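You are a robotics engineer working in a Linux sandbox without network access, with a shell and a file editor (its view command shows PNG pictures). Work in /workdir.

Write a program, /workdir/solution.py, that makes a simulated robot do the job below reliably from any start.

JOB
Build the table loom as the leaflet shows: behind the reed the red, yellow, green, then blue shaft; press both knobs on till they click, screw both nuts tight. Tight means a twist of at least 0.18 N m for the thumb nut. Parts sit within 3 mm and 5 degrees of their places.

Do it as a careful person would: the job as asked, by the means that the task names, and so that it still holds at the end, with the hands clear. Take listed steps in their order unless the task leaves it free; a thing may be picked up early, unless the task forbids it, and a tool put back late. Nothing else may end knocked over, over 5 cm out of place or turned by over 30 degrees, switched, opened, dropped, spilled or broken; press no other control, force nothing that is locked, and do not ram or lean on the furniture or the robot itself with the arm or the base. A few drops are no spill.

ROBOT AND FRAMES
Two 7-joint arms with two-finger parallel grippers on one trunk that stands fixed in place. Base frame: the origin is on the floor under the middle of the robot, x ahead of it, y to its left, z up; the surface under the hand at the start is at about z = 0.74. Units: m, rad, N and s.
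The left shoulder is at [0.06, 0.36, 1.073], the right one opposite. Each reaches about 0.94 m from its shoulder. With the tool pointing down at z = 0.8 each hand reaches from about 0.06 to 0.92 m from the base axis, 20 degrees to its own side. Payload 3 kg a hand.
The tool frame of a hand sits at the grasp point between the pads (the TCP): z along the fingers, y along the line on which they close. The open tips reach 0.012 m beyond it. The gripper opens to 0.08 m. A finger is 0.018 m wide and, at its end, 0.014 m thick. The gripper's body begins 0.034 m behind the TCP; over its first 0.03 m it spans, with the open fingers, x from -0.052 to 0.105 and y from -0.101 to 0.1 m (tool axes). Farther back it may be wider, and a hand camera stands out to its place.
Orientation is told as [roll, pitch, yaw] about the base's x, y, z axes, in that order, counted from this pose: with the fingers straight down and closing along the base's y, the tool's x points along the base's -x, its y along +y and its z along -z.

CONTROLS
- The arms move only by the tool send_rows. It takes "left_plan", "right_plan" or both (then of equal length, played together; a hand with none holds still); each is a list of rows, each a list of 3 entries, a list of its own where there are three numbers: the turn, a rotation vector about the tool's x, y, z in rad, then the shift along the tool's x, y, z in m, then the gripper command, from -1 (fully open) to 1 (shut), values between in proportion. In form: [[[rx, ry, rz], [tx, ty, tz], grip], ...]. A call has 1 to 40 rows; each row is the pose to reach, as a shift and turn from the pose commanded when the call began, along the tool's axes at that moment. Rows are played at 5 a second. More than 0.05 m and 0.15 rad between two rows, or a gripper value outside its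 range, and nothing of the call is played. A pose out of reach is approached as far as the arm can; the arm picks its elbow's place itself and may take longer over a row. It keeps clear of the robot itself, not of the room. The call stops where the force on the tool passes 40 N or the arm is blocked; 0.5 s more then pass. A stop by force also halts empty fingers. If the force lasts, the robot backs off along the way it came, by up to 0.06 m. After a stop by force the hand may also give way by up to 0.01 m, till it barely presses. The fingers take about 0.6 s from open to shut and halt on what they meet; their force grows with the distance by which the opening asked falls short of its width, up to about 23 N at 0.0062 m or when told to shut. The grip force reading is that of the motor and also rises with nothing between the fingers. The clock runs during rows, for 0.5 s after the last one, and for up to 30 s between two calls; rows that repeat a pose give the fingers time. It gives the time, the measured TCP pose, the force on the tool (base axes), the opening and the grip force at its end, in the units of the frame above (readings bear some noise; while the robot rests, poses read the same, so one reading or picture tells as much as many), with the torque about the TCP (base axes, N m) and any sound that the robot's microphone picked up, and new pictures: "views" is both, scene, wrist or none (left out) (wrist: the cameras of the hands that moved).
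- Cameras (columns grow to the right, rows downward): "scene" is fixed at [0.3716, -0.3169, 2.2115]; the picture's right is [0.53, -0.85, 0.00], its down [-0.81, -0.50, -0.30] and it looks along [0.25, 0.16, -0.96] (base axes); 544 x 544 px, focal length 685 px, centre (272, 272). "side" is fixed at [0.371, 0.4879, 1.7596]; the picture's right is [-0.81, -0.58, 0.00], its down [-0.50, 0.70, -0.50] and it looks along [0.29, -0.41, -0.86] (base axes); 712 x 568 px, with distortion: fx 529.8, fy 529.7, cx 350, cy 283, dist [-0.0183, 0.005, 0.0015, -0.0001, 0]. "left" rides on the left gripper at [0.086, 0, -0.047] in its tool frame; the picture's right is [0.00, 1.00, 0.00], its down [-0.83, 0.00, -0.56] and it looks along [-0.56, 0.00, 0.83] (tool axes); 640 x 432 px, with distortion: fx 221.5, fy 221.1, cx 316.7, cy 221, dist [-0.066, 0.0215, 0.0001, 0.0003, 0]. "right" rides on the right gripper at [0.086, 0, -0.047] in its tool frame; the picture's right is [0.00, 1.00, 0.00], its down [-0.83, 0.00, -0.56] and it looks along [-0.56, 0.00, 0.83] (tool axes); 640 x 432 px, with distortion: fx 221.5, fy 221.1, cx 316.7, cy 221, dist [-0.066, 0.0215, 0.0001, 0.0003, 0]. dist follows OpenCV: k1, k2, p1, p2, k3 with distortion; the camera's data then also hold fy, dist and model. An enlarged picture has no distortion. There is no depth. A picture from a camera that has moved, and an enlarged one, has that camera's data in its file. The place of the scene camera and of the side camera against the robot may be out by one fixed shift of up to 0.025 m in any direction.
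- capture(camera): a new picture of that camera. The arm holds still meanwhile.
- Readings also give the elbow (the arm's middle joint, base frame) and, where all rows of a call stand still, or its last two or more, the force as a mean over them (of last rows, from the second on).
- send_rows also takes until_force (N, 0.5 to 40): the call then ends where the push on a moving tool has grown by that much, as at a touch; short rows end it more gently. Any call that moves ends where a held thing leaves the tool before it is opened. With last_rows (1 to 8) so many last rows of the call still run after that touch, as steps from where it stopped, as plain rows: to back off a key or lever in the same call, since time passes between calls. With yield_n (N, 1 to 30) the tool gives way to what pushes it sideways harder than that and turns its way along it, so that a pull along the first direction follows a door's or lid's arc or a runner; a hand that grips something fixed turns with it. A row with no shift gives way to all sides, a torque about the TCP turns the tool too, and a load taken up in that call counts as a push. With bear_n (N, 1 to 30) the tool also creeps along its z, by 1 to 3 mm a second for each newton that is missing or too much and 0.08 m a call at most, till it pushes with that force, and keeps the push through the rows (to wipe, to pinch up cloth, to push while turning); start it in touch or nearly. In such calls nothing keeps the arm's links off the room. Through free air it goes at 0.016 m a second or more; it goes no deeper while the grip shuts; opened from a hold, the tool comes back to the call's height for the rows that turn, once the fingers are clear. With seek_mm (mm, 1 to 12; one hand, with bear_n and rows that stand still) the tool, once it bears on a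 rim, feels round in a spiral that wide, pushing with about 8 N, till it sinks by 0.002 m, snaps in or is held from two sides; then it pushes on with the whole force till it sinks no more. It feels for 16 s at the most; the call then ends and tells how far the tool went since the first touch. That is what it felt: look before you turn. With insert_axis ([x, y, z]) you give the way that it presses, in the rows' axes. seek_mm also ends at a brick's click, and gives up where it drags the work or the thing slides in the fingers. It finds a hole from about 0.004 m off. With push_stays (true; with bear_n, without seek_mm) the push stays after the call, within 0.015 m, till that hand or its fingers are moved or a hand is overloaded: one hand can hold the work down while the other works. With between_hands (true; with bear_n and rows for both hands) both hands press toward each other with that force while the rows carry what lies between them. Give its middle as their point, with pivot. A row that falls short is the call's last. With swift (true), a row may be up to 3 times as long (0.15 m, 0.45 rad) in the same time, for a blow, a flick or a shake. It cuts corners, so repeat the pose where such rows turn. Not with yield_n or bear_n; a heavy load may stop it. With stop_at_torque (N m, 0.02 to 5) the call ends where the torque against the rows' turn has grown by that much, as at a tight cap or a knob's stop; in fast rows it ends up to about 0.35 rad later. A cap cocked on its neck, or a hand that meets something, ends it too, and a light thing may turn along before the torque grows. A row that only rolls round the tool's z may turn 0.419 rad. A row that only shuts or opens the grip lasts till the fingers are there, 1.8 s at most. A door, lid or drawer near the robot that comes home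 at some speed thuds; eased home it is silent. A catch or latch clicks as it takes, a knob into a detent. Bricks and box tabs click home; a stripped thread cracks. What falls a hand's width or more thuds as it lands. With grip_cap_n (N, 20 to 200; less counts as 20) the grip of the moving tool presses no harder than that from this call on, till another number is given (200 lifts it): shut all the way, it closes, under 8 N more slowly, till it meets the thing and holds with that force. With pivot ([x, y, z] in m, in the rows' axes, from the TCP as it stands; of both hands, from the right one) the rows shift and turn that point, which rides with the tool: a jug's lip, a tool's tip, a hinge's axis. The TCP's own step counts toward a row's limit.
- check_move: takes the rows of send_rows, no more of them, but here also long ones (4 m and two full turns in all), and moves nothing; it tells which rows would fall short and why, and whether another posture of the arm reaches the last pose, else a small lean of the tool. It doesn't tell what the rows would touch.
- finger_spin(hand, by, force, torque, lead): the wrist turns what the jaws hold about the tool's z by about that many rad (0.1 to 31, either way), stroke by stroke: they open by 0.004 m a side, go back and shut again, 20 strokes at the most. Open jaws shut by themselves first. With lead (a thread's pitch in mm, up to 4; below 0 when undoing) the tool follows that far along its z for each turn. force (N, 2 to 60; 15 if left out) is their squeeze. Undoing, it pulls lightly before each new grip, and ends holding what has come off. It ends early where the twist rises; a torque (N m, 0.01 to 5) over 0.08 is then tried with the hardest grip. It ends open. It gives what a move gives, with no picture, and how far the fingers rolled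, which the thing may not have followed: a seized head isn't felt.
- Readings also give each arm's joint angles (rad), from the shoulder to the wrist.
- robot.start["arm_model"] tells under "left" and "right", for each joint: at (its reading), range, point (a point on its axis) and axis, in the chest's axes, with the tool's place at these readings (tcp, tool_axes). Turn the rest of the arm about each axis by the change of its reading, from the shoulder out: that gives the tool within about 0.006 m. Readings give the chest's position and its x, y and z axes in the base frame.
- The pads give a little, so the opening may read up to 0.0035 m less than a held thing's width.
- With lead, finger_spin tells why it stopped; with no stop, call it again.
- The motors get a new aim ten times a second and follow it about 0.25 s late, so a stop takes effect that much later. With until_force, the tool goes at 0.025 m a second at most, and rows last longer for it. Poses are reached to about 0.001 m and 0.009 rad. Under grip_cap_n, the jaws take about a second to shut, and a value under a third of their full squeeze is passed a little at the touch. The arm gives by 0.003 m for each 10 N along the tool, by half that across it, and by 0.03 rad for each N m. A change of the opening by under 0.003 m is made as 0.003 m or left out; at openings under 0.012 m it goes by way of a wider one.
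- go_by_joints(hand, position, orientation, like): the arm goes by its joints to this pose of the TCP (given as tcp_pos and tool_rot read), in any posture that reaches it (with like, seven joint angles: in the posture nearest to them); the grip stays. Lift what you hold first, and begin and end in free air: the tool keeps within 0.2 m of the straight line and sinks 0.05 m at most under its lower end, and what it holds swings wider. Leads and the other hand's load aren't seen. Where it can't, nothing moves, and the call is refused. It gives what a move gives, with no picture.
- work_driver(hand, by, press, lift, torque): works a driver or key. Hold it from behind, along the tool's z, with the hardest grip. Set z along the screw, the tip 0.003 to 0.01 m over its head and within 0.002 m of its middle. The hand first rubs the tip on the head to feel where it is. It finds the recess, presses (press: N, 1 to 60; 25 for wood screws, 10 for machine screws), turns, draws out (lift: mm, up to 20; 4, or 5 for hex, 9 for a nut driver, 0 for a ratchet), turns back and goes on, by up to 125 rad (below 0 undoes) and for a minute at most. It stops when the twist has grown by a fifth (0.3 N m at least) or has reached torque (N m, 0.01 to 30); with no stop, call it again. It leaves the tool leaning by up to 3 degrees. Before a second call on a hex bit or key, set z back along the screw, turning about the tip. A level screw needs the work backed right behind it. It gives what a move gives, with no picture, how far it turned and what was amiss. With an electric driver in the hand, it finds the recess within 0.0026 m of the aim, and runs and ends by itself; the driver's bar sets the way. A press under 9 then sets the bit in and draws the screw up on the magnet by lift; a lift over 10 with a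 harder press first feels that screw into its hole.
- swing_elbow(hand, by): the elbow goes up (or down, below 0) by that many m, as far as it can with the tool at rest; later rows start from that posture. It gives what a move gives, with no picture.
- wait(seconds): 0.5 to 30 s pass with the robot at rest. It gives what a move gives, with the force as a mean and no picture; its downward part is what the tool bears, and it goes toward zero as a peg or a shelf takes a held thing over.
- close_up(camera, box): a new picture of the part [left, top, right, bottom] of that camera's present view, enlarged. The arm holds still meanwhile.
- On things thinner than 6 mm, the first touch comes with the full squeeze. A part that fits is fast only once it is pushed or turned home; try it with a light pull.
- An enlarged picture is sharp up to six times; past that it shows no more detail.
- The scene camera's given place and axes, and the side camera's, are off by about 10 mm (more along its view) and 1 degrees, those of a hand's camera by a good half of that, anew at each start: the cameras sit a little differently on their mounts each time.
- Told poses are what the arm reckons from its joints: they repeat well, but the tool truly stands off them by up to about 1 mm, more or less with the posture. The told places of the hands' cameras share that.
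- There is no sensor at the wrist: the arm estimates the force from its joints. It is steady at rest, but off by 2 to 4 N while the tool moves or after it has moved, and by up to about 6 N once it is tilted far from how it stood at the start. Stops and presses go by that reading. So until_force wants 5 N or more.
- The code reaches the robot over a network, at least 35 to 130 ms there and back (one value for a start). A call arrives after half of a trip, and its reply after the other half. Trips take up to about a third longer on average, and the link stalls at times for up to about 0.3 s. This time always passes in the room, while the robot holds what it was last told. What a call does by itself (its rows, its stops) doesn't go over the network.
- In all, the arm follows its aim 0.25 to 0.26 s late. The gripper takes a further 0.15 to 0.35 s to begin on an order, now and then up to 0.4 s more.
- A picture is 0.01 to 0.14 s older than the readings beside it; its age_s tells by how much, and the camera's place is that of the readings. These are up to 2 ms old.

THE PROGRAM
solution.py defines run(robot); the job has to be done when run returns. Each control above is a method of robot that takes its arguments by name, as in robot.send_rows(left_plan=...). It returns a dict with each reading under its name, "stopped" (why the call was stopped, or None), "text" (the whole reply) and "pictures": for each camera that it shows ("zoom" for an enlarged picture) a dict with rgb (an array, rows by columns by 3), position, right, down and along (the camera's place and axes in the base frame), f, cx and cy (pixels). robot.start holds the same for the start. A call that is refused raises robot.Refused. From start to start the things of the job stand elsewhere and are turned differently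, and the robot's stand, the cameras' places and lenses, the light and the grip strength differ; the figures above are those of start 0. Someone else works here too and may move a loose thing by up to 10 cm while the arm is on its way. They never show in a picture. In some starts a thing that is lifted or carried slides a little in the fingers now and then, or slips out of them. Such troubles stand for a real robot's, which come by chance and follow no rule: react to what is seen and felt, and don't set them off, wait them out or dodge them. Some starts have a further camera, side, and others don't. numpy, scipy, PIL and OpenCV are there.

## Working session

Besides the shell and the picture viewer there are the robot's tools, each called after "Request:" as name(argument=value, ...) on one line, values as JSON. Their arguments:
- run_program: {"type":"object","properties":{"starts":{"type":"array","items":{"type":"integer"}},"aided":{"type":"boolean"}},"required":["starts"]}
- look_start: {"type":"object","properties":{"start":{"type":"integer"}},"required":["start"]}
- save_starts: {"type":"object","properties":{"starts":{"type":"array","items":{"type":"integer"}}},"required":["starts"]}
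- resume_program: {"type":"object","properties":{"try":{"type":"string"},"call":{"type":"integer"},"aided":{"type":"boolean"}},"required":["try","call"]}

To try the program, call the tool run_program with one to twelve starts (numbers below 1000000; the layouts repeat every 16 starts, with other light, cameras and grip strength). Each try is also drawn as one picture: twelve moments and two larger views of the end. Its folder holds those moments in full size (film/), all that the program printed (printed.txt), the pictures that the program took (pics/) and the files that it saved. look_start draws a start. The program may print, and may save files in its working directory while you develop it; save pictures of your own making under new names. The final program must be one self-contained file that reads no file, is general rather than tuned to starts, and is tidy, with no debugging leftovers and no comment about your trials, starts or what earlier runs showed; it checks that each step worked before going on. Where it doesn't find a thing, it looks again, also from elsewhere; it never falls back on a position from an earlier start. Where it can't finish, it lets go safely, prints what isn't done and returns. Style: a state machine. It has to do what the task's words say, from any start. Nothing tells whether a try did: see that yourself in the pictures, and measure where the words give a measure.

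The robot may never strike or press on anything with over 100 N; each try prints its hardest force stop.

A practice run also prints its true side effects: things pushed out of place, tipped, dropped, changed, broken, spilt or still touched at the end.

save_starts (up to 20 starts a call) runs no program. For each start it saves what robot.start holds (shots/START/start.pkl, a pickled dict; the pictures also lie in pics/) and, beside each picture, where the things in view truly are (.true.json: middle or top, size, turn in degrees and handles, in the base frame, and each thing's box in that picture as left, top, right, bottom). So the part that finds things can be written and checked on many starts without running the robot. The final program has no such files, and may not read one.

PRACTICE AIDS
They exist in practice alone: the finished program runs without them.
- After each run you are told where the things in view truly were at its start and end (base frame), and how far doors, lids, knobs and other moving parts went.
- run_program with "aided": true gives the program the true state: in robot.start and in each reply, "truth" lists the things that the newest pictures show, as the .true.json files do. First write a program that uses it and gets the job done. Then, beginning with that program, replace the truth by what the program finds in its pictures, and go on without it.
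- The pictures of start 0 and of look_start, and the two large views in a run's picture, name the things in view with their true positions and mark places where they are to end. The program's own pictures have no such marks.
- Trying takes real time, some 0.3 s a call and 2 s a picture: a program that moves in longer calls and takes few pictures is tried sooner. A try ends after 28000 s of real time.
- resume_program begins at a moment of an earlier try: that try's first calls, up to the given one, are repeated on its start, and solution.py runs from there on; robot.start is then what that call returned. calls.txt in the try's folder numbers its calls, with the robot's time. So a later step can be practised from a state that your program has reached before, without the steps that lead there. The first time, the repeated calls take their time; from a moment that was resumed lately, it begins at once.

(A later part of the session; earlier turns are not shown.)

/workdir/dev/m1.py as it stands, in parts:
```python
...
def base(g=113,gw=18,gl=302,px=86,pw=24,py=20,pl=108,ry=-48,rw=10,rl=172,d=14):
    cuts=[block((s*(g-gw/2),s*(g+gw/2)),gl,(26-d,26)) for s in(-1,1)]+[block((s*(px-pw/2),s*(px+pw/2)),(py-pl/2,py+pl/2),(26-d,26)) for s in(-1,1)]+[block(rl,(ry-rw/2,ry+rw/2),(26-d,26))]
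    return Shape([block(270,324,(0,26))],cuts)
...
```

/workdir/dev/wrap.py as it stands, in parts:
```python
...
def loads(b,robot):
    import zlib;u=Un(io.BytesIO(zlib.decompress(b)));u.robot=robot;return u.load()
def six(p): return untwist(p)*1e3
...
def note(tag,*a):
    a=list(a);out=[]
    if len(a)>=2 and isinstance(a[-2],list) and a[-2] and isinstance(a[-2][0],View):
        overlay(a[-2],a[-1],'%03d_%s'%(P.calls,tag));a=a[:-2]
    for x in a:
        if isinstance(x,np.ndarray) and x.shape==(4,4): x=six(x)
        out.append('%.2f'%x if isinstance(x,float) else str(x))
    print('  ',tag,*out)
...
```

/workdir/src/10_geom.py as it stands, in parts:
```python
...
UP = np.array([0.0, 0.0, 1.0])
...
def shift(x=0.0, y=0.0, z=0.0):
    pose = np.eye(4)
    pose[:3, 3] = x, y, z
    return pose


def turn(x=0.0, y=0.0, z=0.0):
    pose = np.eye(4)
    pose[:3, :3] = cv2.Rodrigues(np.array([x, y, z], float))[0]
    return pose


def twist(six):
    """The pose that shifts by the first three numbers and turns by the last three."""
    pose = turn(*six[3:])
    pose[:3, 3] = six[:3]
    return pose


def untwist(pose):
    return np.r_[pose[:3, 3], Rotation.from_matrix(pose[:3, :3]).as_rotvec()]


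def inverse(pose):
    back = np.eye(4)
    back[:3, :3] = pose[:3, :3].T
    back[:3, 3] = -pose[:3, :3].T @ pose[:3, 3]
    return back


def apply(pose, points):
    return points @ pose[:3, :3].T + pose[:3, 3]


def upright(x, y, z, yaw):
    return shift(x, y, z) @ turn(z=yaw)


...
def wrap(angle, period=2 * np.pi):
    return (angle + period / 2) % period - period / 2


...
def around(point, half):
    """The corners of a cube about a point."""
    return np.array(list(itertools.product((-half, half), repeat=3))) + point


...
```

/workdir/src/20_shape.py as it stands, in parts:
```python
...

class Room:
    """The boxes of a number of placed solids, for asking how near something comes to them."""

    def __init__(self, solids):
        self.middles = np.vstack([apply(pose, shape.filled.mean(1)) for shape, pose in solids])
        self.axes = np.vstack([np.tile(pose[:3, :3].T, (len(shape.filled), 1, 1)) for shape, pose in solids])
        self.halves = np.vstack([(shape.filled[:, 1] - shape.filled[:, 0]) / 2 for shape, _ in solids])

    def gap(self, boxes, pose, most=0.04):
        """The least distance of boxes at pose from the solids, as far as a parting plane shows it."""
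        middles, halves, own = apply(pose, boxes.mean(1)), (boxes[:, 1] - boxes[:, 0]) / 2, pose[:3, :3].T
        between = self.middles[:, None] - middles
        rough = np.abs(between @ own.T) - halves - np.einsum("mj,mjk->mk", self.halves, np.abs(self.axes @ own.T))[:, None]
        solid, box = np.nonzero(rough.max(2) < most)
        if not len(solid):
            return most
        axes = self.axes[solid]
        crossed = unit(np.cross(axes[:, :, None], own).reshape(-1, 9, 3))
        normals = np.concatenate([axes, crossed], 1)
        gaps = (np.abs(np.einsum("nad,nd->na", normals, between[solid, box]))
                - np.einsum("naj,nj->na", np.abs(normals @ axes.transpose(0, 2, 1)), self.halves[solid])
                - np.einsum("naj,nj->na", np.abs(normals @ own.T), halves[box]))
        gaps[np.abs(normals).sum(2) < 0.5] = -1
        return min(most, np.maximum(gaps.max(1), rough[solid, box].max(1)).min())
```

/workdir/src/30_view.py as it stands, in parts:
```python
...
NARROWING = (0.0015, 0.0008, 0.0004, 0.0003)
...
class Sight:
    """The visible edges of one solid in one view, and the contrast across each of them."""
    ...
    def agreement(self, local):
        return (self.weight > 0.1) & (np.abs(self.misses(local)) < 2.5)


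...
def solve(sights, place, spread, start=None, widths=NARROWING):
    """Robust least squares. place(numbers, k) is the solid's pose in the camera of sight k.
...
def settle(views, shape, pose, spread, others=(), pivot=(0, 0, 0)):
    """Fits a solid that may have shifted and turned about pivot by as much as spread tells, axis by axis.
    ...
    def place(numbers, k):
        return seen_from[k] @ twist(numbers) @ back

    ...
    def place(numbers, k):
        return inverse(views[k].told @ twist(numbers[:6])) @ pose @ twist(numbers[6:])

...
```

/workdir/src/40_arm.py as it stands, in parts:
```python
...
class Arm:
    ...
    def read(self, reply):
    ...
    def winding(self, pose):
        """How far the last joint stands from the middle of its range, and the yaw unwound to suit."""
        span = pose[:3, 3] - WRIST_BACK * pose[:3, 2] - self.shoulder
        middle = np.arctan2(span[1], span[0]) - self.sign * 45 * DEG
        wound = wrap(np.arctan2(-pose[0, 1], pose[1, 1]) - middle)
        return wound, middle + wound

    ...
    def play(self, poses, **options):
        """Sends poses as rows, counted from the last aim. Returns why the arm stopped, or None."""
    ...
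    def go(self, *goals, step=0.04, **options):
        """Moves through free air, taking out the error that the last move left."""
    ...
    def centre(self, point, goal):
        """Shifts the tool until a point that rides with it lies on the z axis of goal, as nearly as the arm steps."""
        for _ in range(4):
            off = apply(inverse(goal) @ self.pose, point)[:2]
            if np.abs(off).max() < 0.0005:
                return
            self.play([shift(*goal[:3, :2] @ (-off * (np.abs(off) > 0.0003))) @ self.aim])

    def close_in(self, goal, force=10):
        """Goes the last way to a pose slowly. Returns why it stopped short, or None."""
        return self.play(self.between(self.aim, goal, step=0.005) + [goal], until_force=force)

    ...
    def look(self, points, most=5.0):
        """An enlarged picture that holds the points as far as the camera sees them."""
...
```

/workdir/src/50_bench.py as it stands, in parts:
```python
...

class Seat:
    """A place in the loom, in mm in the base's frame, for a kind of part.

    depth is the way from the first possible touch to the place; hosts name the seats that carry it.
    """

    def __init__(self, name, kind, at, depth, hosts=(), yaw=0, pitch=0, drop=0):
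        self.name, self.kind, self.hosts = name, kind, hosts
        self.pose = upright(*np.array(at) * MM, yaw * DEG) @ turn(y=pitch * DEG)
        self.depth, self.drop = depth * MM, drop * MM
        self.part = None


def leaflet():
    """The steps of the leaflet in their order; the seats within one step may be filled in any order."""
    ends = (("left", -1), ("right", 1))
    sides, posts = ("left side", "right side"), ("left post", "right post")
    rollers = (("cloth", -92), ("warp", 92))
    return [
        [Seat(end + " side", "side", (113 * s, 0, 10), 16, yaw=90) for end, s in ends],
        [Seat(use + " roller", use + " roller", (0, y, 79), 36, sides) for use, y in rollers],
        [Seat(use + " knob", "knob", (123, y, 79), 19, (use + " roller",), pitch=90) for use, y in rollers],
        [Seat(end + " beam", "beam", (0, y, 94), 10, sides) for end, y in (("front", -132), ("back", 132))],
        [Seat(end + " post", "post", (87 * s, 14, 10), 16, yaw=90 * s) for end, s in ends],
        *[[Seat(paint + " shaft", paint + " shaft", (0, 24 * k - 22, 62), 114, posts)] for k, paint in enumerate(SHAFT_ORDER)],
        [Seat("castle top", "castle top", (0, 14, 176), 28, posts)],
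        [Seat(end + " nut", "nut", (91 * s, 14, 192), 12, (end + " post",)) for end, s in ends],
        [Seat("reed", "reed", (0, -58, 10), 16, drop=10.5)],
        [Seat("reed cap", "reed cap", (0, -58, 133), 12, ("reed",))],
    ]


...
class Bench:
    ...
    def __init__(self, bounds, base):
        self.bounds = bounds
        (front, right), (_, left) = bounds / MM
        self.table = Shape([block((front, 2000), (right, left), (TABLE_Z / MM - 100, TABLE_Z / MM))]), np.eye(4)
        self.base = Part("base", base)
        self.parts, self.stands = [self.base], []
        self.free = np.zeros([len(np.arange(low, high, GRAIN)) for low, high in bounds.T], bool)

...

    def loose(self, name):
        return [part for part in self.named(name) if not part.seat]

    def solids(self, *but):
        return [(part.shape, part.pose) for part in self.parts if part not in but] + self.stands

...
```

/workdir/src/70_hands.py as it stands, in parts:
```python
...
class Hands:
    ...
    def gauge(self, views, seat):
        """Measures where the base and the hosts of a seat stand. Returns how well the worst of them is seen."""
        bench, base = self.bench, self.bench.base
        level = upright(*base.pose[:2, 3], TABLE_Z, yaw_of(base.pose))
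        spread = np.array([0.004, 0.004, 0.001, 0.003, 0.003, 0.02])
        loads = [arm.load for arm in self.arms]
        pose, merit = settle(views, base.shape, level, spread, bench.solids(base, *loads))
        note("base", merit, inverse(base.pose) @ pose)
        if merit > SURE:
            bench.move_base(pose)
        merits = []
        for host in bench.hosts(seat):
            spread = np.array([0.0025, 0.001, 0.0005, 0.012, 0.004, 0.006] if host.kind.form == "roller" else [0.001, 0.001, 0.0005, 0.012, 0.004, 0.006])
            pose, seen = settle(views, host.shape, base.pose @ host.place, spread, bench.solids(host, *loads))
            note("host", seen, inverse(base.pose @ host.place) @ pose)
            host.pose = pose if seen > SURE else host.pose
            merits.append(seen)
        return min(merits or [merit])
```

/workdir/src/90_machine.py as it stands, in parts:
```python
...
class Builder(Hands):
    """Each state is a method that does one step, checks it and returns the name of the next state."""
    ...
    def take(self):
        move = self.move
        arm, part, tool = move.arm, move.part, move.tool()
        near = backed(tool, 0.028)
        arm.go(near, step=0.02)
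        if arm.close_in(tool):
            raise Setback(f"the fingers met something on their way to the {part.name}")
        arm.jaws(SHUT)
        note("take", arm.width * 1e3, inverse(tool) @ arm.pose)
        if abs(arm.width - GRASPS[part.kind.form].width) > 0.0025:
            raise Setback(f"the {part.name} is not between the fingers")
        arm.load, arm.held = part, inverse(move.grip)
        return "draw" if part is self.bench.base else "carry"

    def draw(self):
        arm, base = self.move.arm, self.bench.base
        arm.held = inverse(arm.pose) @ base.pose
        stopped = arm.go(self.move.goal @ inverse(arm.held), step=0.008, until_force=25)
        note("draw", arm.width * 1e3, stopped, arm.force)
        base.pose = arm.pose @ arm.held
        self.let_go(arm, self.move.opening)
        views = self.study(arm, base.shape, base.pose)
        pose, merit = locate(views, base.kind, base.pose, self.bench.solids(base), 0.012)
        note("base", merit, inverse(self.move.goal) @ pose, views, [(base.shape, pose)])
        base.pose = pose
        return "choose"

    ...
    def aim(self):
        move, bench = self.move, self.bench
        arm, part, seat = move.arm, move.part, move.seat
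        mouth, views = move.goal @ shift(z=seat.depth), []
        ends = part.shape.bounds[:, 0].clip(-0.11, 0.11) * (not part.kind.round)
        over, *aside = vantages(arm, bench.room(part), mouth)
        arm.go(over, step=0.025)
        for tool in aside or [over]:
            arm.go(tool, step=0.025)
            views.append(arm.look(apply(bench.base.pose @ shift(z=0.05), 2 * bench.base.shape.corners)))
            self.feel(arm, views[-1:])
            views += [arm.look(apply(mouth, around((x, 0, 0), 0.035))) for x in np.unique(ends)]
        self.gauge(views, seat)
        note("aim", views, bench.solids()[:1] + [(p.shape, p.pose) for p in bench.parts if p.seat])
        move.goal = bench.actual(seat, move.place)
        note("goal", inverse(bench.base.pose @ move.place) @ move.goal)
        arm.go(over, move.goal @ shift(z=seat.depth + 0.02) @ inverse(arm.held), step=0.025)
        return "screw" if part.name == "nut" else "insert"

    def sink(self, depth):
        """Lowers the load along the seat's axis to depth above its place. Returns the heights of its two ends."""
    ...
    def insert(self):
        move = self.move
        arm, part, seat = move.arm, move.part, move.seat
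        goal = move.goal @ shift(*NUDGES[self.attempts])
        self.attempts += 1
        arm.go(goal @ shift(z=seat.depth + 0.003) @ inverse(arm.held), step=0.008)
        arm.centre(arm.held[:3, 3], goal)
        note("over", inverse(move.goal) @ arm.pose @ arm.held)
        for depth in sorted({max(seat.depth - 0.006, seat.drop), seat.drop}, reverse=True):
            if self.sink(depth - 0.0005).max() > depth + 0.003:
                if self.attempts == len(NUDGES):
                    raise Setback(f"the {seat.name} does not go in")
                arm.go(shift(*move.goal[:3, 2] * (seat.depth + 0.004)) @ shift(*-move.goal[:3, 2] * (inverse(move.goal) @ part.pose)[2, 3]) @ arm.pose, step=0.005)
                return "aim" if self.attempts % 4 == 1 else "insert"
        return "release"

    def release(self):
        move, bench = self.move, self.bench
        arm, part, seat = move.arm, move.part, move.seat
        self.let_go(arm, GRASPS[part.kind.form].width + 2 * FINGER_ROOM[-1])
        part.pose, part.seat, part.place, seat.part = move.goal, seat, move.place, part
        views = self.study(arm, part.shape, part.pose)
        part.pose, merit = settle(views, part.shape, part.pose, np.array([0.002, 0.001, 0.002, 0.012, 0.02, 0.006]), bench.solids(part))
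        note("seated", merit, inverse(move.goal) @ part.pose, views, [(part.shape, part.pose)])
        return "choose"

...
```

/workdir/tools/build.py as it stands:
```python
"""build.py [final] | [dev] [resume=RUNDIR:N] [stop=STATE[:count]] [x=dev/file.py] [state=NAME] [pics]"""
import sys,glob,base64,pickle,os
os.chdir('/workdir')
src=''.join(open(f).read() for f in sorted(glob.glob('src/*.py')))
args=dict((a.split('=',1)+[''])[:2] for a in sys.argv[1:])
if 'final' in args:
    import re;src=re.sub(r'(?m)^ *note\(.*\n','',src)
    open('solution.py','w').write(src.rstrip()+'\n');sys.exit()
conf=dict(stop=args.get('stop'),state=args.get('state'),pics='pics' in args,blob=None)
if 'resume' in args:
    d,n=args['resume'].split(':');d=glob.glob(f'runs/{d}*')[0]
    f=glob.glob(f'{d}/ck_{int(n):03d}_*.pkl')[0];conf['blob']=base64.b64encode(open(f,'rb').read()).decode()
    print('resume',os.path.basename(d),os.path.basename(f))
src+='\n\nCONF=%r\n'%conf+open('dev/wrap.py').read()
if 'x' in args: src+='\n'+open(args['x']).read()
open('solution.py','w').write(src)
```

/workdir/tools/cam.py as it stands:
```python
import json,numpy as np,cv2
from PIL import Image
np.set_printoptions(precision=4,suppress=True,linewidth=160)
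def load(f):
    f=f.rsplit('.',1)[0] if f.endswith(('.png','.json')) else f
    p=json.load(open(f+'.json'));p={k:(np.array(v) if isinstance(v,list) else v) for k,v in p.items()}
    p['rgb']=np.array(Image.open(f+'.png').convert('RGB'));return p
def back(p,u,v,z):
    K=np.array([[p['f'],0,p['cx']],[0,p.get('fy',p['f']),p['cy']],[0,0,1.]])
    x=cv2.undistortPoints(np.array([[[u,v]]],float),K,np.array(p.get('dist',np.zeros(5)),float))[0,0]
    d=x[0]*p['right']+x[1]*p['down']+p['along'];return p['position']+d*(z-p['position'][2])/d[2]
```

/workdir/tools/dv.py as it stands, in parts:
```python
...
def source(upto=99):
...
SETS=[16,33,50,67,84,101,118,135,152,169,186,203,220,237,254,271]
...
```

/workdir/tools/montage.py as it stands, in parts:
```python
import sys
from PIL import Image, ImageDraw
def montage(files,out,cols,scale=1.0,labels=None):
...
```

View /workdir/runs/032_start1/film.png

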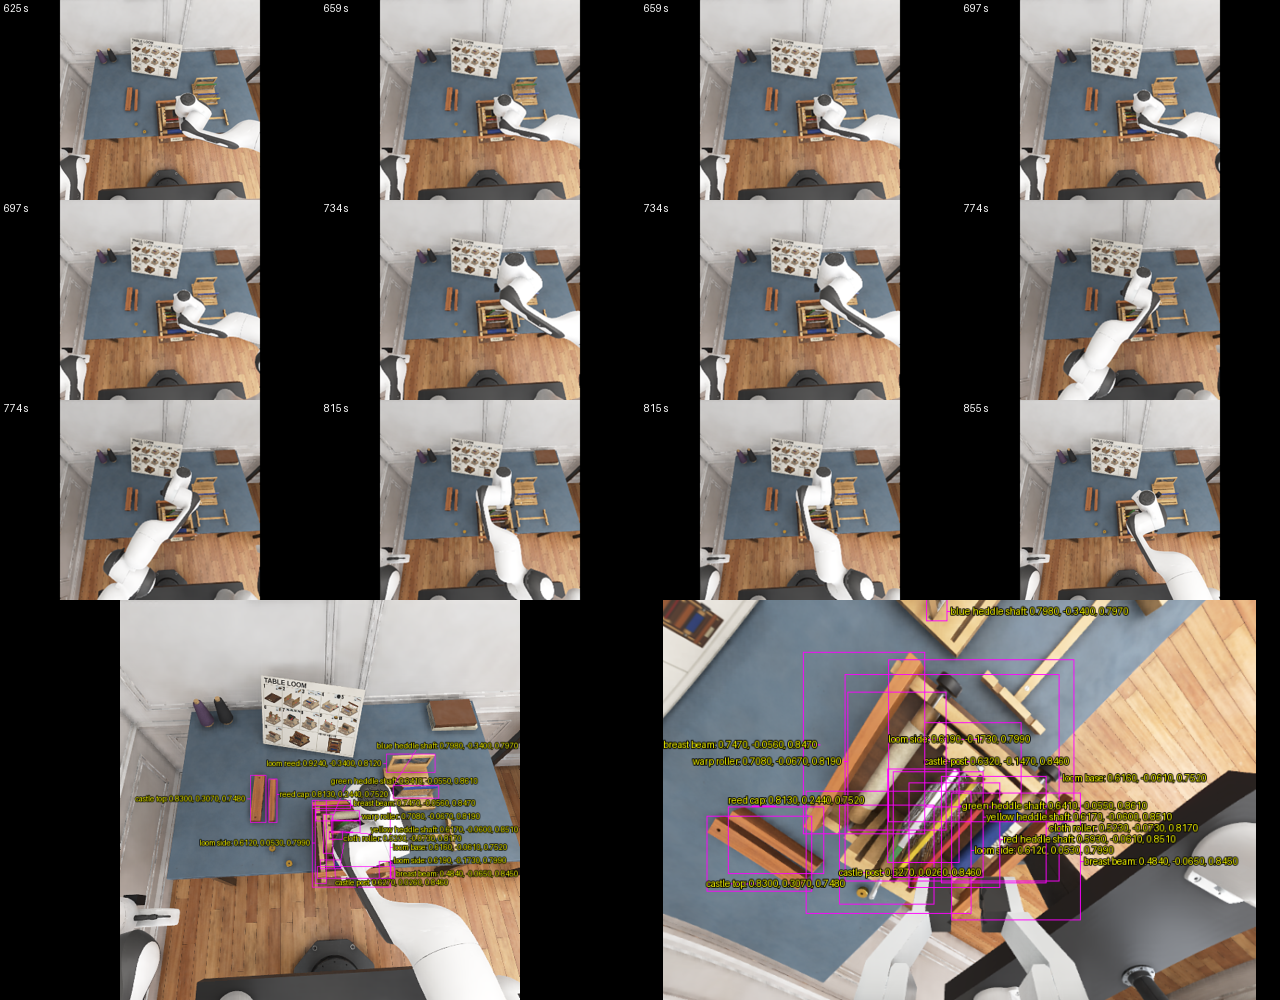

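```bash
cd /workdir && cat > tools/off.py <<'E'
"""from off import *: the program's names plus wrap helpers, offline"""
import sys;sys.path.insert(0,'/workdir/tools')
from dv import source,montage,survey,truth,SETS
CONF=dict(blob=None,stop=None,state=None)
exec(source()+open('/workdir/dev/wrap.py').read())
import glob
def ck(run,n): return loads(open(glob.glob(f'/workdir/runs/{run}*/ck_{n:03d}_*')[0],'rb').read(),None)[0]
E
cat > dev/c3.py <<'E'
import sys;sys.path.insert(0,'tools')
from off import *
b,out=loads(open('runs/032_start1/cal.pkl','rb').read(),None)
B=b.bench;base=B.base
parts=[p for p in B.parts if p is base or (p.seat and p.kind.form in('side','post','beam'))]
sol=lambda *x:[(p.shape,p.pose) for p in B.parts if p not in x and not(p.kind.form=='shaft')]
print('base',base.pose[:3,3]*1e3,[ (a.name,six(a.mount)) for a in b.arms])
for name,key,v,pose,q in out:
    # camera pose correction from all parts rigidly
    L=inverse(v.pose)@base.pose
    rel=[inverse(base.pose)@p.pose for p in parts]
    n=np.zeros(6)
    for reach,w in((0.008,(0.004,0.003,0.002)),(0.004,NARROWING)):
        S=[Sight(v,p.shape,base.pose@twist(n)@r,reach,[(s,base.pose@twist(n)@inverse(base.pose)@q_) for s,q_ in sol(p)]) for p,r in zip(parts,rel)]
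        pl=lambda x,k:L@twist(x)@rel[k]
        n,e=solve(S,pl,[.005]*3+[.02]*3,n,w)
    m=sum(s.agreement(pl(n,k)).sum() for k,s in enumerate(S) if s.count)/sum(s.count for s in S)
    top=apply(twist(n),np.array([0,.014,.19]))-[0,.014,.19]
    print(name[0],key,'%.2f'%m,n*1e3,'top',top*1e3,'mount',six(inverse(v.pose)@base.pose@inverse(twist(n))@inverse(base.pose)@v.pose))
E
OMP_NUM_THREADS=1 python3 dev/c3.py
```

```text
base [616.7 -60.8 738.3] [('left', array([-1.5,  3.7,  0.7,  1.4,  1.3,  6.5])), ('right', array([-4.4,  0.1,  3.3, -3.1, -4. , -8. ]))]
l (0.09, 0, 1.03, 90, 0) 0.70 [ 0.1 -1.1  0.  -0.5  0.3 -2.9] top [ 0.2 -1.  -0. ] mount [-1.2  0.4  0.2  0.3  1.2 -2.7]
l (0.015, 0, 1.15, 90, 0) 0.81 [ 0.2 -1.1  0.1  0.3 -0.3 -2.2] top [ 0.1 -1.2  0.1] mount [-1.4  0.   0.2 -0.3  1.4 -1.6]
l (-0.06, 0, 1.03, -90, 0) 0.80 [-0.1 -0.4  0.2  1.6  0.3 -1.5] top [-0.  -0.7  0.2] mount [ 0.8  0.   0.1 -0.4 -0.5 -2.2]
l (0.09, 0, 1.03, -90, 0) 0.75 [-0.6 -0.1  0.3  2.1  2.9 -2.2] top [ 0.  -0.5  0.3] mount [ 0.6 -0.9  0.2 -3.  -0.4 -2.9]
l (0, 0, 1.05, 0, 0) 0.79 [ 0.1 -0.9 -0.1  1.5 -0.6 -1.8] top [-0.  -1.2 -0.1] mount [-0.3  1.4  0.6  1.6  1.5 -1.2]
l (0, 0.1, 1.05, 0, 0) 0.79 [ 0.  -0.7  0.   1.6 -0.6 -1.9] top [-0.1 -1.   0. ] mount [-0.3  1.   0.5  1.6  1.5 -1.2]
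l (0, -0.1, 1.05, 0, 0) 0.74 [-0.1 -0.4 -0.3  2.1 -0.3 -2.5] top [-0.1 -0.8 -0.3] mount [-0.4  1.4  0.4  2.1  1.5 -1.9]
l (0, 0, 1.2, 0, 20) 0.79 [ 0.3 -0.3 -0.1  3.3  0.8 -1.7] top [ 0.5 -0.9 -0.1] mount [ 0.6  2.   0.1  3.3 -0.5 -1.9]
l (0, 0, 1.05, -175, 0) 0.72 [ 0.3 -0.6 -0.   0.3  0.3 -1.7] top [ 0.3 -0.6 -0. ] mount [-0.5 -0.6 -0.4 -0.3  1.2 -1.3]
l (0, 0, 1.05, -175, 25) 0.74 [-0.3 -0.4  0.4  1.1  2.5 -1.5] top [ 0.2 -0.6  0.5] mount [-0.7 -0.9  0.4 -1.3  2.6 -1.1]
l (0, 0.05, 1.05, -45, -15) 0.80 [-0.5 -0.8  0.3  1.3  1.5 -0.2] top [-0.2 -1.   0.3] mount [ 0.9  0.3  0.8 -0.2 -1.1 -1.6]
l (0, 0.05, 1.05, -130, 15) 0.81 [-0.  -0.4  0.6  1.8  1.7 -1.5] top [ 0.3 -0.7  0.6] mount [ 0.2 -1.3  0.4 -2.5  0.3 -1.5]
r (-0.06, 0, 1.03, 90, 0) 0.82 [-0.2  0.6  0.4  2.7  0.5 -0.2] top [-0.1  0.1  0.4] mount [ 0.3 -0.1  0.2 -0.5 -2.1 -1.7]
r (0.09, 0, 1.03, 90, 0) 0.76 [-0.3  0.4  0.5  2.2  2.2 -1. ] top [ 0.1 -0.   0.5] mount [ 0.2 -0.9  0.4 -2.2 -1.2 -2. ]
r (0.015, 0, 1.15, 90, 0) 0.81 [-0.5  0.5  0.3  2.7  1.4 -0.7] top [-0.3 -0.   0.4] mount [ 0.7 -0.4  0.3 -1.5 -1.8 -2. ]
r (-0.06, 0, 1.03, -90, 0) 0.80 [ 0.3  0.1 -0.1  1.6 -1.6 -0.6] top [ 0.  -0.2 -0. ] mount [-0.4 -0.2 -0.1 -1.6  1.6  0.5]
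r (0.09, 0, 1.03, -90, 0) 0.75 [-0.1 -0.1 -0.1  0.2 -0.4 -1.7] top [-0.2 -0.1 -0.1] mount [-0.3 -0.  -0.1 -0.4  1.1 -1.3]
r (0, 0, 1.05, 0, 0) 0.79 [ 0.1  0.5 -0.4  2.5 -0.6 -0.4] top [ 0.   0.1 -0.3] mount [-0.1  0.6 -0.3  2.5  0.6 -0.1]
r (0, 0.1, 1.05, 0, 0) 0.77 [ 0.2  0.5 -0.1  2.1 -1.1 -1.1] top [-0.   0.1 -0. ] mount [-0.3  0.4  0.1  2.1  1.5 -0.4]
r (0, -0.1, 1.05, 0, 0) 0.81 [-0.1  0.2 -0.   2.5  0.1 -0.7] top [-0.  -0.2 -0. ] mount [-0.1  0.6  0.1  2.5  0.3 -0.6]
r (0, 0, 1.2, 0, 20) 0.82 [ 0.1  0.4 -0.2  1.5  0.8 -0.5] top [ 0.3  0.2 -0.2] mount [ 0.5  0.4 -0.2  1.4 -0.7 -0.7]
r (0, 0, 1.05, -175, 0) 0.75 [-0.1  0.5 -0.2  1.   0.7 -0.8] top [ 0.1  0.3 -0.2] mount [-0.2  0.2 -0.  -0.9  1.1 -0.2]
r (0, 0, 1.05, -175, 25) 0.78 [-0.   0.6  0.2  2.5  1.1 -0.9] top [0.2 0.1 0.3] mount [-0.5 -0.4  0.3 -2.4  1.5 -0.6]
r (0, 0.05, 1.05, -45, -15) 0.79 [ 0.2  0.2 -0.1  0.5 -0.2 -1.2] top [ 0.2  0.1 -0.1] mount [-0.   0.2 -0.   0.2  1.2 -0.4]
r (0, 0.05, 1.05, -130, 15) 0.82 [ 0.3  0.2  0.1  1.  -1.5  0.1] top [0.  0.  0.1] mount [ 0.1 -0.4  0.2 -1.8 -0.2  0. ]
```

```bash
cd /workdir && python3 - <<'E'
p='src/20_shape.py';s=open(p).read()
s=s.replace('''class Room:''','''class Group:
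    """Several shapes, each at a place in a common frame, that are fitted to a picture as one."""

    def __init__(self, members):
        self.members = members
        self.corners = np.vstack([apply(place, shape.corners) for shape, place in members])

    def outline(self, eye):
        edges = [(place, *shape.outline(apply(inverse(place), eye))) for shape, place in self.members]
        return (np.vstack([apply(place, points) for place, points, _ in edges]),
                np.vstack([tangents @ place[:3, :3].T for place, _, tangents in edges]))

    def hides(self, eye, points):
        backs = [(shape, inverse(place)) for shape, place in self.members]
        return np.any([shape.hides(apply(back, eye), apply(back, points)) for shape, back in backs], 0)


class Room:''')
open(p,'w').write(s)
p='src/50_bench.py';s=open(p).read()
s=s.replace('''    def loose(self, name):''','''    def frame(self):
        """The base with the fitted parts that have next to no play in it."""
        return [self.base] + [part for part in self.parts if part.seat and part.kind.form in FRAME]

    def loose(self, name):''')
s=s.replace('''class Seat:''','''FRAME = ("side", "beam", "post", "top")


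class Seat:''')
s=s.replace('''        self.parts, self.stands = [self.base], []''','''        self.base.place = np.eye(4)
        self.parts, self.stands = [self.base], []''')
open(p,'w').write(s)
p='src/70_hands.py';s=open(p).read()
a=s.index('        level = upright(');b=s.index('        note("base"')
s=s[:a]+'''        frame, loads = bench.frame(), [arm.load for arm in self.arms]
        spread = np.array([0.004, 0.004, 0.001, 0.003, 0.003, 0.02])
        whole = Group([(part.shape, part.place) for part in frame])
        pose, merit = settle(views, whole, base.pose, spread, bench.solids(*frame, *loads))
'''+s[b:]
s=s.replace('''            spread = np.array([0.0025, 0.001, 0.0005, 0.012, 0.004, 0.006] if host.kind.form == "roller" else [0.001, 0.001, 0.0005, 0.012, 0.004, 0.006])
''','''            spread = np.array([0.0025 if host.kind.form == "roller" else 0.0005, 0.0005, 0.0003, 0.012, 0.002, 0.004])
''')
open(p,'w').write(s)
p='src/90_machine.py';s=open(p).read()
s=s.replace('''        arm.load, arm.held = part, inverse(move.grip)
''','''        slid = twist(untwist(inverse(tool) @ arm.pose) * (1, 0, 1, 0, 1, 0))
        arm.load, arm.held = part, inverse(move.grip @ slid)
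''')
s=s.replace('''        part.pose, merit = settle(views, part.shape, part.pose, np.array([0.002, 0.001, 0.002, 0.012, 0.02, 0.006]), bench.solids(part))
        note("seated", merit, inverse(move.goal) @ part.pose, views, [(part.shape, part.pose)])''','''        pose, merit = settle(views, part.shape, part.pose, np.array([0.002, 0.001, 0.002, 0.012, 0.02, 0.006]), bench.solids(part))
        note("seated", merit, inverse(move.goal) @ pose, views, [(part.shape, pose)])''')
s=s.replace("if self.sink(depth - 0.0005).max() > depth + 0.003:","if self.sink(depth - 0.0005).max() > depth + (0.003 if depth > seat.depth - 0.007 else 0.005):")
open(p,'w').write(s)
E
cat > dev/x5.py <<'E'
_o=Builder.run
def _r(self,state):
    self.bench.base.place=np.eye(4);return _o(self,state)
Builder.run=_r
def screw(self):
    move,bench=self.move,self.bench
    arm,part,seat=move.arm,move.part,move.seat
    rel=lambda:inverse(move.goal)@arm.pose@arm.held
    print('held',six(arm.held),six(inverse(move.grip)),'wound',arm.winding(arm.pose))
    arm.held=inverse(move.grip)
    def see(tag):
        v=[arm.look(apply(arm.pose@arm.held,around((0,0,0),0.02)))]
        for x in v: x.load=[]
        p,m=settle(v,part.shape,arm.pose@arm.held,np.array([.001,.001,.004,.002,.002,0]),[])
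        note(tag,m,inverse(move.goal)@p,rel(),arm.force,arm.torque*1e3,arm.width*1e3,v,[(part.shape,p)])
    arm.go(move.goal@shift(z=seat.depth+0.003)@inverse(arm.held),step=0.008)
    arm.centre(arm.held[:3,3],move.goal);see('over')
    print(arm.close_in(shift(*-0.009*UP)@arm.aim,6));see('touch')
    for k in range(2):
        print(arm.play([arm.aim@turn(z=a) for a in np.arange(1,5)*0.35],bear_n=4));arm.aim=arm.pose;see('turn')
    print(arm.close_in(shift(*0.003*UP)@arm.aim,6));see('pull')
    return 'done'
Builder.screw=screw
E
python3 tools/build.py resume=030:102 x=dev/x5.py
```

```text
resume 030_start1 ck_102_sight_call437.pkl
```

Request:
resume_program(try="030_start1", call=437)

```text
start 1: the program ran to its end; ended at 805 s after 144 calls; force stops 0; side effects: loom nut0 is still touched; picture: runs/033_start1/film.png
truly, at the start (base frame, m): loom base middle [0.784, -0.063, 0.753], turned -92.0 degrees; loom side middle [0.788, 0.372, 0.79], turned -92.0 degrees; breast beam middle [0.839, 0.122, 0.753], turned -175.0 degrees; castle post middle [0.906, -0.457, 0.837], turned -95.0 degrees; loom side middle [0.737, 0.483, 0.79], turned -85.0 degrees; breast beam middle [0.759, 0.174, 0.753], turned 4.0 degrees; castle post middle [0.867, -0.557, 0.837], turned -68.0 degrees; cloth roller middle [0.588, -0.373, 0.761], turned 0.0 degrees; warp roller middle [0.662, -0.373, 0.761], turned 180.0 degrees; red heddle shaft middle [0.84, -0.34, 0.797], turned -90.0 degrees; yellow heddle shaft middle [0.756, -0.34, 0.797], turned -90.0 degrees; green heddle shaft middle [0.882, -0.34, 0.797], turned -90.0 degrees; blue heddle shaft middle [0.798, -0.34, 0.797], turned -90.0 degrees; loom reed middle [0.924, -0.34, 0.812],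 turned -90.0 degrees; reed cap middle [0.813, 0.244, 0.752], turned -2.0 degrees; castle top middle [0.83, 0.307, 0.748], turned -4.0 degrees
truly, at the end (base frame, m): loom base middle [0.616, -0.061, 0.752], turned -88.0 degrees; loom side middle [0.612, 0.053, 0.799], turned -88.0 degrees; breast beam middle [0.484, -0.065, 0.845], turned 92.0 degrees; castle post middle [0.632, -0.148, 0.846], turned -89.0 degrees; loom side middle [0.619, -0.173, 0.799], turned -88.0 degrees; breast beam middle [0.747, -0.056, 0.847], turned -88.0 degrees; castle post middle [0.627, 0.026, 0.846], turned 92.0 degrees; cloth roller middle [0.523, -0.073, 0.817], turned 1.0 degrees; warp roller middle [0.708, -0.067, 0.819], turned -178.0 degrees; red heddle shaft middle [0.593, -0.062, 0.851], turned -89.0 degrees; yellow heddle shaft middle [0.617, -0.06, 0.851], turned -89.0 degrees; green heddle shaft middle [0.641, -0.061, 0.852], turned -88.0 degrees; blue heddle shaft middle [0.665, -0.06, 0.852], turned -88.0 degrees; loom reed middle [0.924, -0.34, 0.812], turned -90.0 degrees; reed cap middle [0.813, 0.244, 0.752], turned -2.0 degrees; castle top middle [0.629, -0.061, 0.922], turned -88.0 degrees
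  sink False [ 4.  -0.2 -0.5  2.9  8.1  4.6] [ 0.1 -1.2] [-1.  -0.4  0.1]
[121] release c523 t730 
   seated 0.93 [ 0.6  0.   1.  -0.8 -6.6  1. ]
[122] choose c528 t733 
[123] sight c528 t733 castle top l
   sight 0.96 [ 0.5 -0.1 -0.5 -0.1  0.6 -0.6]
[124] take c533 t742 
   take 43.70 [-0.3  0.  -0.2 -5.1 -4.8 -1.5]
[125] carry c536 t748 
   carry 43.70
[126] aim c538 t755 
   held 0.95 [ 0.1 -0.1 -0.  -0.1  1.2 -1.2]
   held 0.91 [-0.  -0.3 -0.2 -0.3 -3.7  0.8]
   base 0.73 [-0.5 -0.  -0.2 -0.1 -0.1 -0.1]
   host 0.87 [ 0.3  0.4 -0.6  0.6  0.1  2.2]
   host 0.85 [-0.5 -0.1 -0.4  0.6 -1.1 -0.4]
   aim
   goal [ 0.3 -0.5 -0.5 -0.  -0.  -2.3]
[127] insert c548 t764 
   over [-0.1  0.4 31.3 -0.7  1.3  4.7]
   held 0.93 [ 0.2  0.1  0.1  0.1  0.1 -1. ]
   sink False [ 0.   0.3 21.1 -0.6  1.4  3.6] [21.3 21. ] [ 0.4  1.4 -1.3]
   held 0.96 [ 0.   0.1 -0.1  0.  -0.3 -1.1]
   sink False [-0.2  0.3  0.5 -0.6 -0.9  2.5] [0.4 0.6] [-0.3 -0.1 -0.5]
[128] release c553 t768 
   seated 0.99 [ 0.   0.4  0.4  0.9 -0.8  1.7]
[129] choose c558 t772 
[130] sight c558 t772 right nut r
   sight 0.86 [ 0.3  0.4  0.1 -0.   0.  -0. ]
[131] take c561 t782 
   take 24.80 [ 0.2 -0.6 -0.2  4.  -2.  -1.4]
[132] carry c564 t787 
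   carry 24.80
[133] aim c566 t793 
   held 0.79 [ 0.  -0.  -0.1 -0.   0.3  0. ]
   base 0.81 [0.3 0.2 0.5 1.9 1.7 0.4]
   host 0.92 [-0.2  0.1 -0.5  2.4  0.2 -0.4]
   aim
   goal [-0.4  0.  -0.5  1.3 -2.  -0.4]
[134] screw c571 t797 
held [   -0.2    -0.     16.8    -0.  -3139.3    -0. ] [   0.     0.    16.5    0.  3141.6    0. ] wound (np.float64(-0.06233840925049128), np.float64(1.0749579973188137))
   over 0.76 [ 0.  -0.5 14.4 -4.  -2.4 -0.5] [-0.4  0.2 14.8 -4.1 -2.4 -0.5] [-1.2 -0.7  0.2] [ 40. -20.  60.] 24.80
stopped in row 3 (right hand): the force on the tool changed by as much as was asked; the commanded pose now lies on the row's line, as far along as the tool got
   touch 0.79 [ 0.1  0.1  5.5 -4.  -2.4 -0.5] [-0.2  0.4  6.2 -4.1 -2.4 -0.5] [ 0.5 -0.7  1.4] [110. 130. -90.] 24.80
None
   turn 0.76 [    0.2     0.7     5.9    -3.3    -1.4 -1405.4] [    0.4     1.      6.     -3.3    -1.3 -1405.4] [-1.9 -0.6  4.5] [ 40.  40. -20.] 24.80
None
   turn 0.75 [    0.     -0.2     5.4     3.4    -5.  -2805.5] [    0.3    -0.      6.1     3.4    -5.  -2805.5] [0.3 0.2 3.2] [  60.  110. -120.] 24.80
None
   pull 0.77 [    0.6     0.2     5.6     3.4    -5.  -2800.5] [    0.6     0.2     6.1     3.5    -5.  -2800.5] [-0.1 -0.6 -2.5] [  50.  -60. -200.] 24.80
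```

```bash
cd /workdir && sed -i 's/(91 \* s, 14, 192), 12, (end + " post",))/(91 * s, 14, 192), 12, (end + " post",), drop=6)/' src/50_bench.py && python3 - <<'E'
p='/workdir/src/90_machine.py';s=open(p).read()
s=s.replace('''        return "screw" if part.name == "nut" else "insert"
''','''        return "insert"
''')
s=s.replace('''                return "aim" if self.attempts % 4 == 1 else "insert"
        return "release"''','''                return "aim" if self.attempts % 4 == 1 else "insert"
        return "screw" if part.name == "nut" else "release"''')
open(p,'w').write(s)
E
cat > dev/x5.py <<'E'
def screw(self):
    move,bench=self.move,self.bench
    arm,part,seat=move.arm,move.part,move.seat
    rel=lambda:inverse(move.goal)@arm.pose@arm.held
    def see(tag):
        v=[arm.look(apply(arm.pose@arm.held,around((0,0,0),0.02)))]
        for x in v: x.load=[]
        p,m=settle(v,part.shape,move.goal@shift(z=0.003),np.array([.001,.001,.005,.002,.002,0]),[])
        note(tag,m,inverse(move.goal)@p,rel(),arm.force,arm.torque*1e3,arm.width*1e3,v,[(part.shape,p)])
    see('on')
    for by in ([6.3,12.6,31,31,31] if seat.name[0]=='r' else [31,31,31]):
        r=arm.read(self.robot.finger_spin(hand=arm.name,by=by,lead=1.0,torque=0.25));arm.aim=arm.pose
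        print({k:v for k,v in r.items() if not k.startswith(('left','right','text','chest','pict'))})
        see('spun')
        if r['stopped']: break
    return 'release'
Builder.screw=screw
E
python3 tools/build.py resume=033:134 state=insert x=dev/x5.py
```

```text
resume 033_start1 ck_134_screw_call571.pkl
```

Request:
resume_program(try="033_start1", call=571)

```text
start 1: the program crashed; ended at 1266 s after 122 calls; force stops 0; side effects: none; picture: runs/034_start1/film.png
truly, at the start (base frame, m): loom base middle [0.784, -0.063, 0.753], turned -92.0 degrees; loom side middle [0.788, 0.372, 0.79], turned -92.0 degrees; breast beam middle [0.839, 0.122, 0.753], turned -175.0 degrees; castle post middle [0.906, -0.457, 0.837], turned -95.0 degrees; loom side middle [0.737, 0.483, 0.79], turned -85.0 degrees; breast beam middle [0.759, 0.174, 0.753], turned 4.0 degrees; castle post middle [0.867, -0.557, 0.837], turned -68.0 degrees; cloth roller middle [0.588, -0.373, 0.761], turned 0.0 degrees; warp roller middle [0.662, -0.373, 0.761], turned 180.0 degrees; red heddle shaft middle [0.84, -0.34, 0.797], turned -90.0 degrees; yellow heddle shaft middle [0.756, -0.34, 0.797], turned -90.0 degrees; green heddle shaft middle [0.882, -0.34, 0.797], turned -90.0 degrees; blue heddle shaft middle [0.798, -0.34, 0.797], turned -90.0 degrees; loom reed middle [0.924, -0.34, 0.812], turned -90.0 degrees; reed cap middle [0.813, 0.244, 0.752], turned -2.0 degrees; castle top middle [0.83, 0.307, 0.748], turned -4.0 degrees
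truly, at the end (base frame, m): loom base middle [0.616, -0.061, 0.752], turned -88.0 degrees; loom side middle [0.612, 0.053, 0.799], turned -88.0 degrees; breast beam middle [0.483, -0.065, 0.845], turned 92.0 degrees; castle post middle [0.632, -0.147, 0.846], turned -88.0 degrees; loom side middle [0.618, -0.173, 0.799], turned -88.0 degrees; breast beam middle [0.747, -0.056, 0.847], turned -88.0 degrees; castle post middle [0.627, 0.027, 0.846], turned 91.0 degrees; cloth roller middle [0.523, -0.073, 0.817], turned 1.0 degrees; warp roller middle [0.707, -0.067, 0.819], turned -178.0 degrees; red heddle shaft middle [0.592, -0.061, 0.851], turned -88.0 degrees; yellow heddle shaft middle [0.616, -0.061, 0.851], turned -88.0 degrees; green heddle shaft middle [0.64, -0.06, 0.852], turned -88.0 degrees; blue heddle shaft middle [0.664, -0.059, 0.852], turned -88.0 degrees; loom reed middle [0.557, -0.062, 0.816], turned -88.0 degrees; reed cap middle [0.557, -0.063, 0.885], turned -88.0 degrees; castle top middle [0.628, -0.061, 0.922], turned -88.0 degrees
4] release c613 t1168 
   seated 0.90 [-0.4  0.1 -0.2  1.2 -0.3 -0. ]
[145] choose c616 t1171 
[146] sight c616 t1171 reed r
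   sight 0.66 [-2.7 -0.  -0.6 -1.3  0.4 -0.4]
[147] take c622 t1181 
   take 9.50 [ 0.4  1.5 -0.4 -6.1 -0.6 -0.5]
[148] carry c625 t1187 
   carry 7.30
[149] aim c627 t1194 
   held 0.61 [  4.5  -0.1  -7.6   0.  -33.   -1.2]
   held 0.74 [-3.6 -0.4  2.3 -0.9 33.7 -0.6]
   base 0.90 [ 0.6  1.  -0.4  2.5  0.5  0.2]
   aim
   goal [ 0.  0.  0.  0. -0. -0.]
[150] insert c638 t1206 
   over [ 0.5 -0.2 19.  -2.4  1.7  2.6]
   held 0.99 [ 0.1 -0.1  0.3  0.1 -0.5  2.6]
   sink True [ 0.4 -0.7 15.7 -2.3  1.2  5.1] [15.8 15.6] [ 0.7 -1.4  0.8]
[151] aim c642 t1209 
   held 0.98 [ 0.1  0.1  0.1  0.4  0.1 -0.4]
   held 0.98 [ 0.1 -0.4 -0.1 -0.5 -1.3  0.6]
   base 0.90 [ 0.1 -0.1  0.1  0.5  0.1  0.5]
   aim
   goal [0. 0. 0. 0. 0. 0.]
[152] insert c652 t1219 
   over [ 0.   0.  19.3 -1.8 -1.9 -2.1]
   held 0.88 [ 0.1 -0.3  0.1 -1.  -0.6  0.7]
   sink False [-0.4 -0.2  9.5 -2.8 -2.4 -1.4] [9.3 9.7] [-0.6 -0.8 -0.9]
[153] release c656 t1223 
   seated 0.97 [-0.3 -1.2  0.2 -5.7 -1.6 -2.7]
[154] choose c661 t1226 
[155] sight c661 t1226 reed cap l
   sight 1.00 [ 0.3 -0.1 -0.4  0.  -0.3 -0.1]
[156] take c667 t1236 
   take 21.30 [-0.6  0.1 -0.1 -2.  -0.3  1.2]
[157] carry c670 t1241 
   carry 21.30
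[158] aim c672 t1248 
   held 0.92 [ 0.1 -0.1 -0.1 -0.  -3.2 -0.2]
   held 0.99 [ 0.1 -0.3  0.1 -0.1 -1.3 -1.1]
   base 0.80 [-0.6 -0.8  0.   1.4 -1.1 -0.3]
   host 0.88 [-0.5 -0.3  0.1  1.4 -1.1 -0.4]
   aim
   goal [ 0.6  0.4  0.1 -1.4  1.1 -0.4]
[159] insert c682 t1257 
   over [ 0.2 -0.2 15.3  1.   4.3  3.8]
   held 0.98 [-0.1  0.2 -0.3  0.   2.4  1.3]
   sink False [-0.2  0.3  5.4  1.   6.6  3.2] [6.  4.7] [-0.4  0.6  0.8]
   held 0.98 [ 0.  -0.   0.2 -0.   0.3  0. ]
   sink False [ 0.1  0.1  2.7  3.  -0.1  3.3] [2.7 2.7] [0.3 1.9 5.8]
[160] release c687 t1261 
   seated 1.00 [ 0.3  0.4  2.6 -1.4  2.3  3. ]
[161] choose c693 t1265 
Traceback (most recent call last):
  File "solution.py", line 1772, in run
    try: b.run(state)
         ~~~~~^^^^^^^
  File "solution.py", line 1684, in run
    state = getattr(self, state)()
            ~~~~~~~^^^^^^^^^^^^^
AttributeError: 'Builder' object has no attribute 'inspect'. Did you mean: 'insert'?
```

```bash
cd /workdir && head -70 runs/034_start1/printed.txt | cut -c1-420; ls runs/034_start1/ov*
```

```text
[134] insert c571 t0 
   over [-0.3  0.  14.3 -5.  -0.2  8.5]
   held 0.91 [ 2.9 -0.3 -1.6 -0.1 -9.2 -0. ]
   sink True [ 2.6  0.   4.3 -5.  -8.4  8.5] [4.2 4.4] [-0.8 -1.8  0.4]
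[135] screw c574 t800 
   on 0.77 [ 0.4 -0.3  5.4 -0.   0.   0. ] [ 2.6  0.   4.3 -5.  -8.4  8.5] [-0.8 -1.8  0.4] [ 50. -20. -40.] 24.80
   TEXT finger_spin ['fingers rolled: 6.283', 'strokes: 3']
{'stopped': None, 't': 820.0, 'fingers rolled': 6.283, 'strokes': 3}
   spun 0.90 [-0.6  0.1  3.6 -0.   0.1 -0. ] [   -2.5    -0.2     3.6    -7.     -9.4 -3138.5] [ 0.  -1.2  0. ] [ 160.  110. -100.] 39.20
   TEXT finger_spin ['fingers rolled: 12.601', 'strokes: 6']
{'stopped': None, 't': 880.6, 'fingers rolled': 12.601, 'strokes': 6}
   spun 0.83 [-0.4  0.4  2.6 -0.  -0.1 -0. ] [  3.6   0.2   2.8  14.4 -11.3 -36.5] [-0.9 -1.3 -0.5] [140. -60.   0.] 39.90
   TEXT finger_spin ['fingers rolled: 18.85', 'strokes: 7']
{'stopped': None, 't': 944.6, 'fingers rolled': 18.85, 'strokes': 7}
   spun 0.77 [-0.5  0.1 -0.7  0.  -0.1  0. ] [  -2.3    1.     1.2   11.9    0.2 3106.7] [ 0.4 -1.5  1.3] [ 30. 200. -40.] 38.80
   TEXT finger_spin ['fingers rolled: 0.559', 'strokes: 2']
{'stopped': 'the twist at the wrist rose to the torque asked for', 't': 967.3, 'fingers rolled': 0.559, 'strokes': 2}
   spun 0.83 [-0.2 -0.3 -0.4  0.  -0.1 -0. ] [  3.7   1.6   1.3   7.8  -9.1 439.5] [ 0.4 -0.9 -0.1] [ 90.  90. -20.] 38.80
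[136] release c583 t967 
   seated 0.95 [-0.2 -0.3 -0.   1.  -3.1  0. ]
[137] choose c586 t970 
[138] sight c586 t970 left nut l
   sight 0.85 [ 0.4  2.4  0.1 -0.   0.  -0. ]
[139] take c589 t978 
   take 25.20 [-0.7 -0.  -0.1  4.   5.  -0.2]
[140] carry c592 t983 
   carry 25.20
[141] aim c594 t988 
   held 0.76 [ 1.5 -0.1 -1.2 -0.  14.9  0. ]
   base 0.77 [-0.4 -0.9  0.2 -1.2 -3.3 -2.1]
   host 0.90 [-0.3  0.3 -0.4  1.4 -0.1  2. ]
   aim
   goal [-0.   0.3 -0.4 -0.1 -1.4  2. ]
[142] insert c599 t993 
   over [ 0.6  0.3 14.8  4.1 -4.6  1.4]
   held 0.91 [ 0.2 -0.1  0.  -0.1 -0.2  0. ]
   sink False [ 1.1 -0.3  4.7  2.1 -4.8  1.4] [4.6 4.7] [ 0.5  0.1 -4.5]
[143] screw c606 t998 
   on 0.94 [ 0.7 -0.4  4.9  0.   0.   0. ] [ 1.1 -0.3  4.7  2.1 -4.8  1.4] [ 0.5  0.1 -4.5] [-500.  310.   70.] 25.20
   TEXT finger_spin ['fingers rolled: 18.5', 'strokes: 7']
{'stopped': None, 't': 1062.2, 'fingers rolled': 18.5, 'strokes': 7}
   spun 0.84 [ 0.2 -0.5  1.7  0.   0.   0. ] [   -0.7    -0.3     3.5    35.6    -7.2 -2804.6] [ 0.1  1.8 -0.7] [-410. -160.  -60.] 39.90
   TEXT finger_spin ['fingers rolled: 15.708', 'strokes: 6']
{'stopped': None, 't': 1124.4, 'fingers rolled': 15.708, 'strokes': 6}
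   spun 0.86 [-0.1 -0.7 -1.1  0.1  0.   0. ] [   -0.3    -0.3     1.5    33.9   -13.6 -2817.6] [ 0.   1.2 -0.2] [-130.   60. -130.] 38.80
   TEXT finger_spin ['fingers rolled: 4.555', 'strokes: 5']
{'stopped': 'the twist at the wrist rose to the torque asked for', 't': 1168.0, 'fingers rolled': 4.555, 'strokes': 5}
   spun 0.77 [-0.1  0.1 -0.5 -0.1 -0.1  0. ] [   3.    -1.6    0.5   -5.8  -19.6 -405.5] [0.5 1.5 0.4] [-270.  160. -150.] 38.50
[144] release c613 t1168 
   seated 0.90 [-0.4  0.1 -0.2  1.2 -0.3 -0. ]
[145] choose c616 t1171 
[146] sight c616 t1171 reed r
   sight 0.66 [-2.7 -0.  -0.6 -1.3  0.4 -0.4]
[147] take c622 t1181 
   take 9.50 [ 0.4  1.5 -0.4 -6.1 -0.6 -0.5]
[148] carry c625 t1187 
   carry 7.30
[149] aim c627 t1194 
   held 0.61 [  4.5  -0.1  -7.6   0.  -33.   -1.2]
   held 0.74 [-3.6 -0.4  2.3 -0.9 33.7 -0.6]
   base 0.90 [ 0.6  1.  -0.4  2.5  0.5  0.2]
   aim
   goal [ 0.  0.  0.  0. -0. -0.]
[150] insert c638 t1206 
   over [ 0.5 -0.2 19.  -2.4  1.7  2.6]
   held 0.99 [ 0.1 -0.1  0.3  0.1 -0.5  2.6]
   sink True [ 0.4 -0.7 15.7 -2.3  1.2  5.1] [15.8 15.6] [ 0.7 -1.4  0.8]
[151] aim c642 t1209 
   held 0.98 [ 0.1  0.1  0.1  0.4  0.1 -0.4]
   held 0.98 [ 0.1 -0.4 -0.1 -0.5 -1.3  0.6]
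runs/034_start1/ov_575_on.jpg
runs/034_start1/ov_577_spun.jpg
runs/034_start1/ov_579_spun.jpg
runs/034_start1/ov_581_spun.jpg
runs/034_start1/ov_583_spun.jpg
runs/034_start1/ov_586_seated.jpg
runs/034_start1/ov_589_sight.jpg
runs/034_start1/ov_598_aim.jpg
runs/034_start1/ov_607_on.jpg
runs/034_start1/ov_609_spun.jpg
runs/034_start1/ov_611_spun.jpg
runs/034_start1/ov_613_spun.jpg
runs/034_start1/ov_616_seated.jpg
runs/034_start1/ov_622_sight.jpg
runs/034_start1/ov_637_aim.jpg
runs/034_start1/ov_651_aim.jpg
runs/034_start1/ov_661_seated.jpg
runs/034_start1/ov_667_sight.jpg
runs/034_start1/ov_681_aim.jpg
runs/034_start1/ov_693_seated.jpg
```

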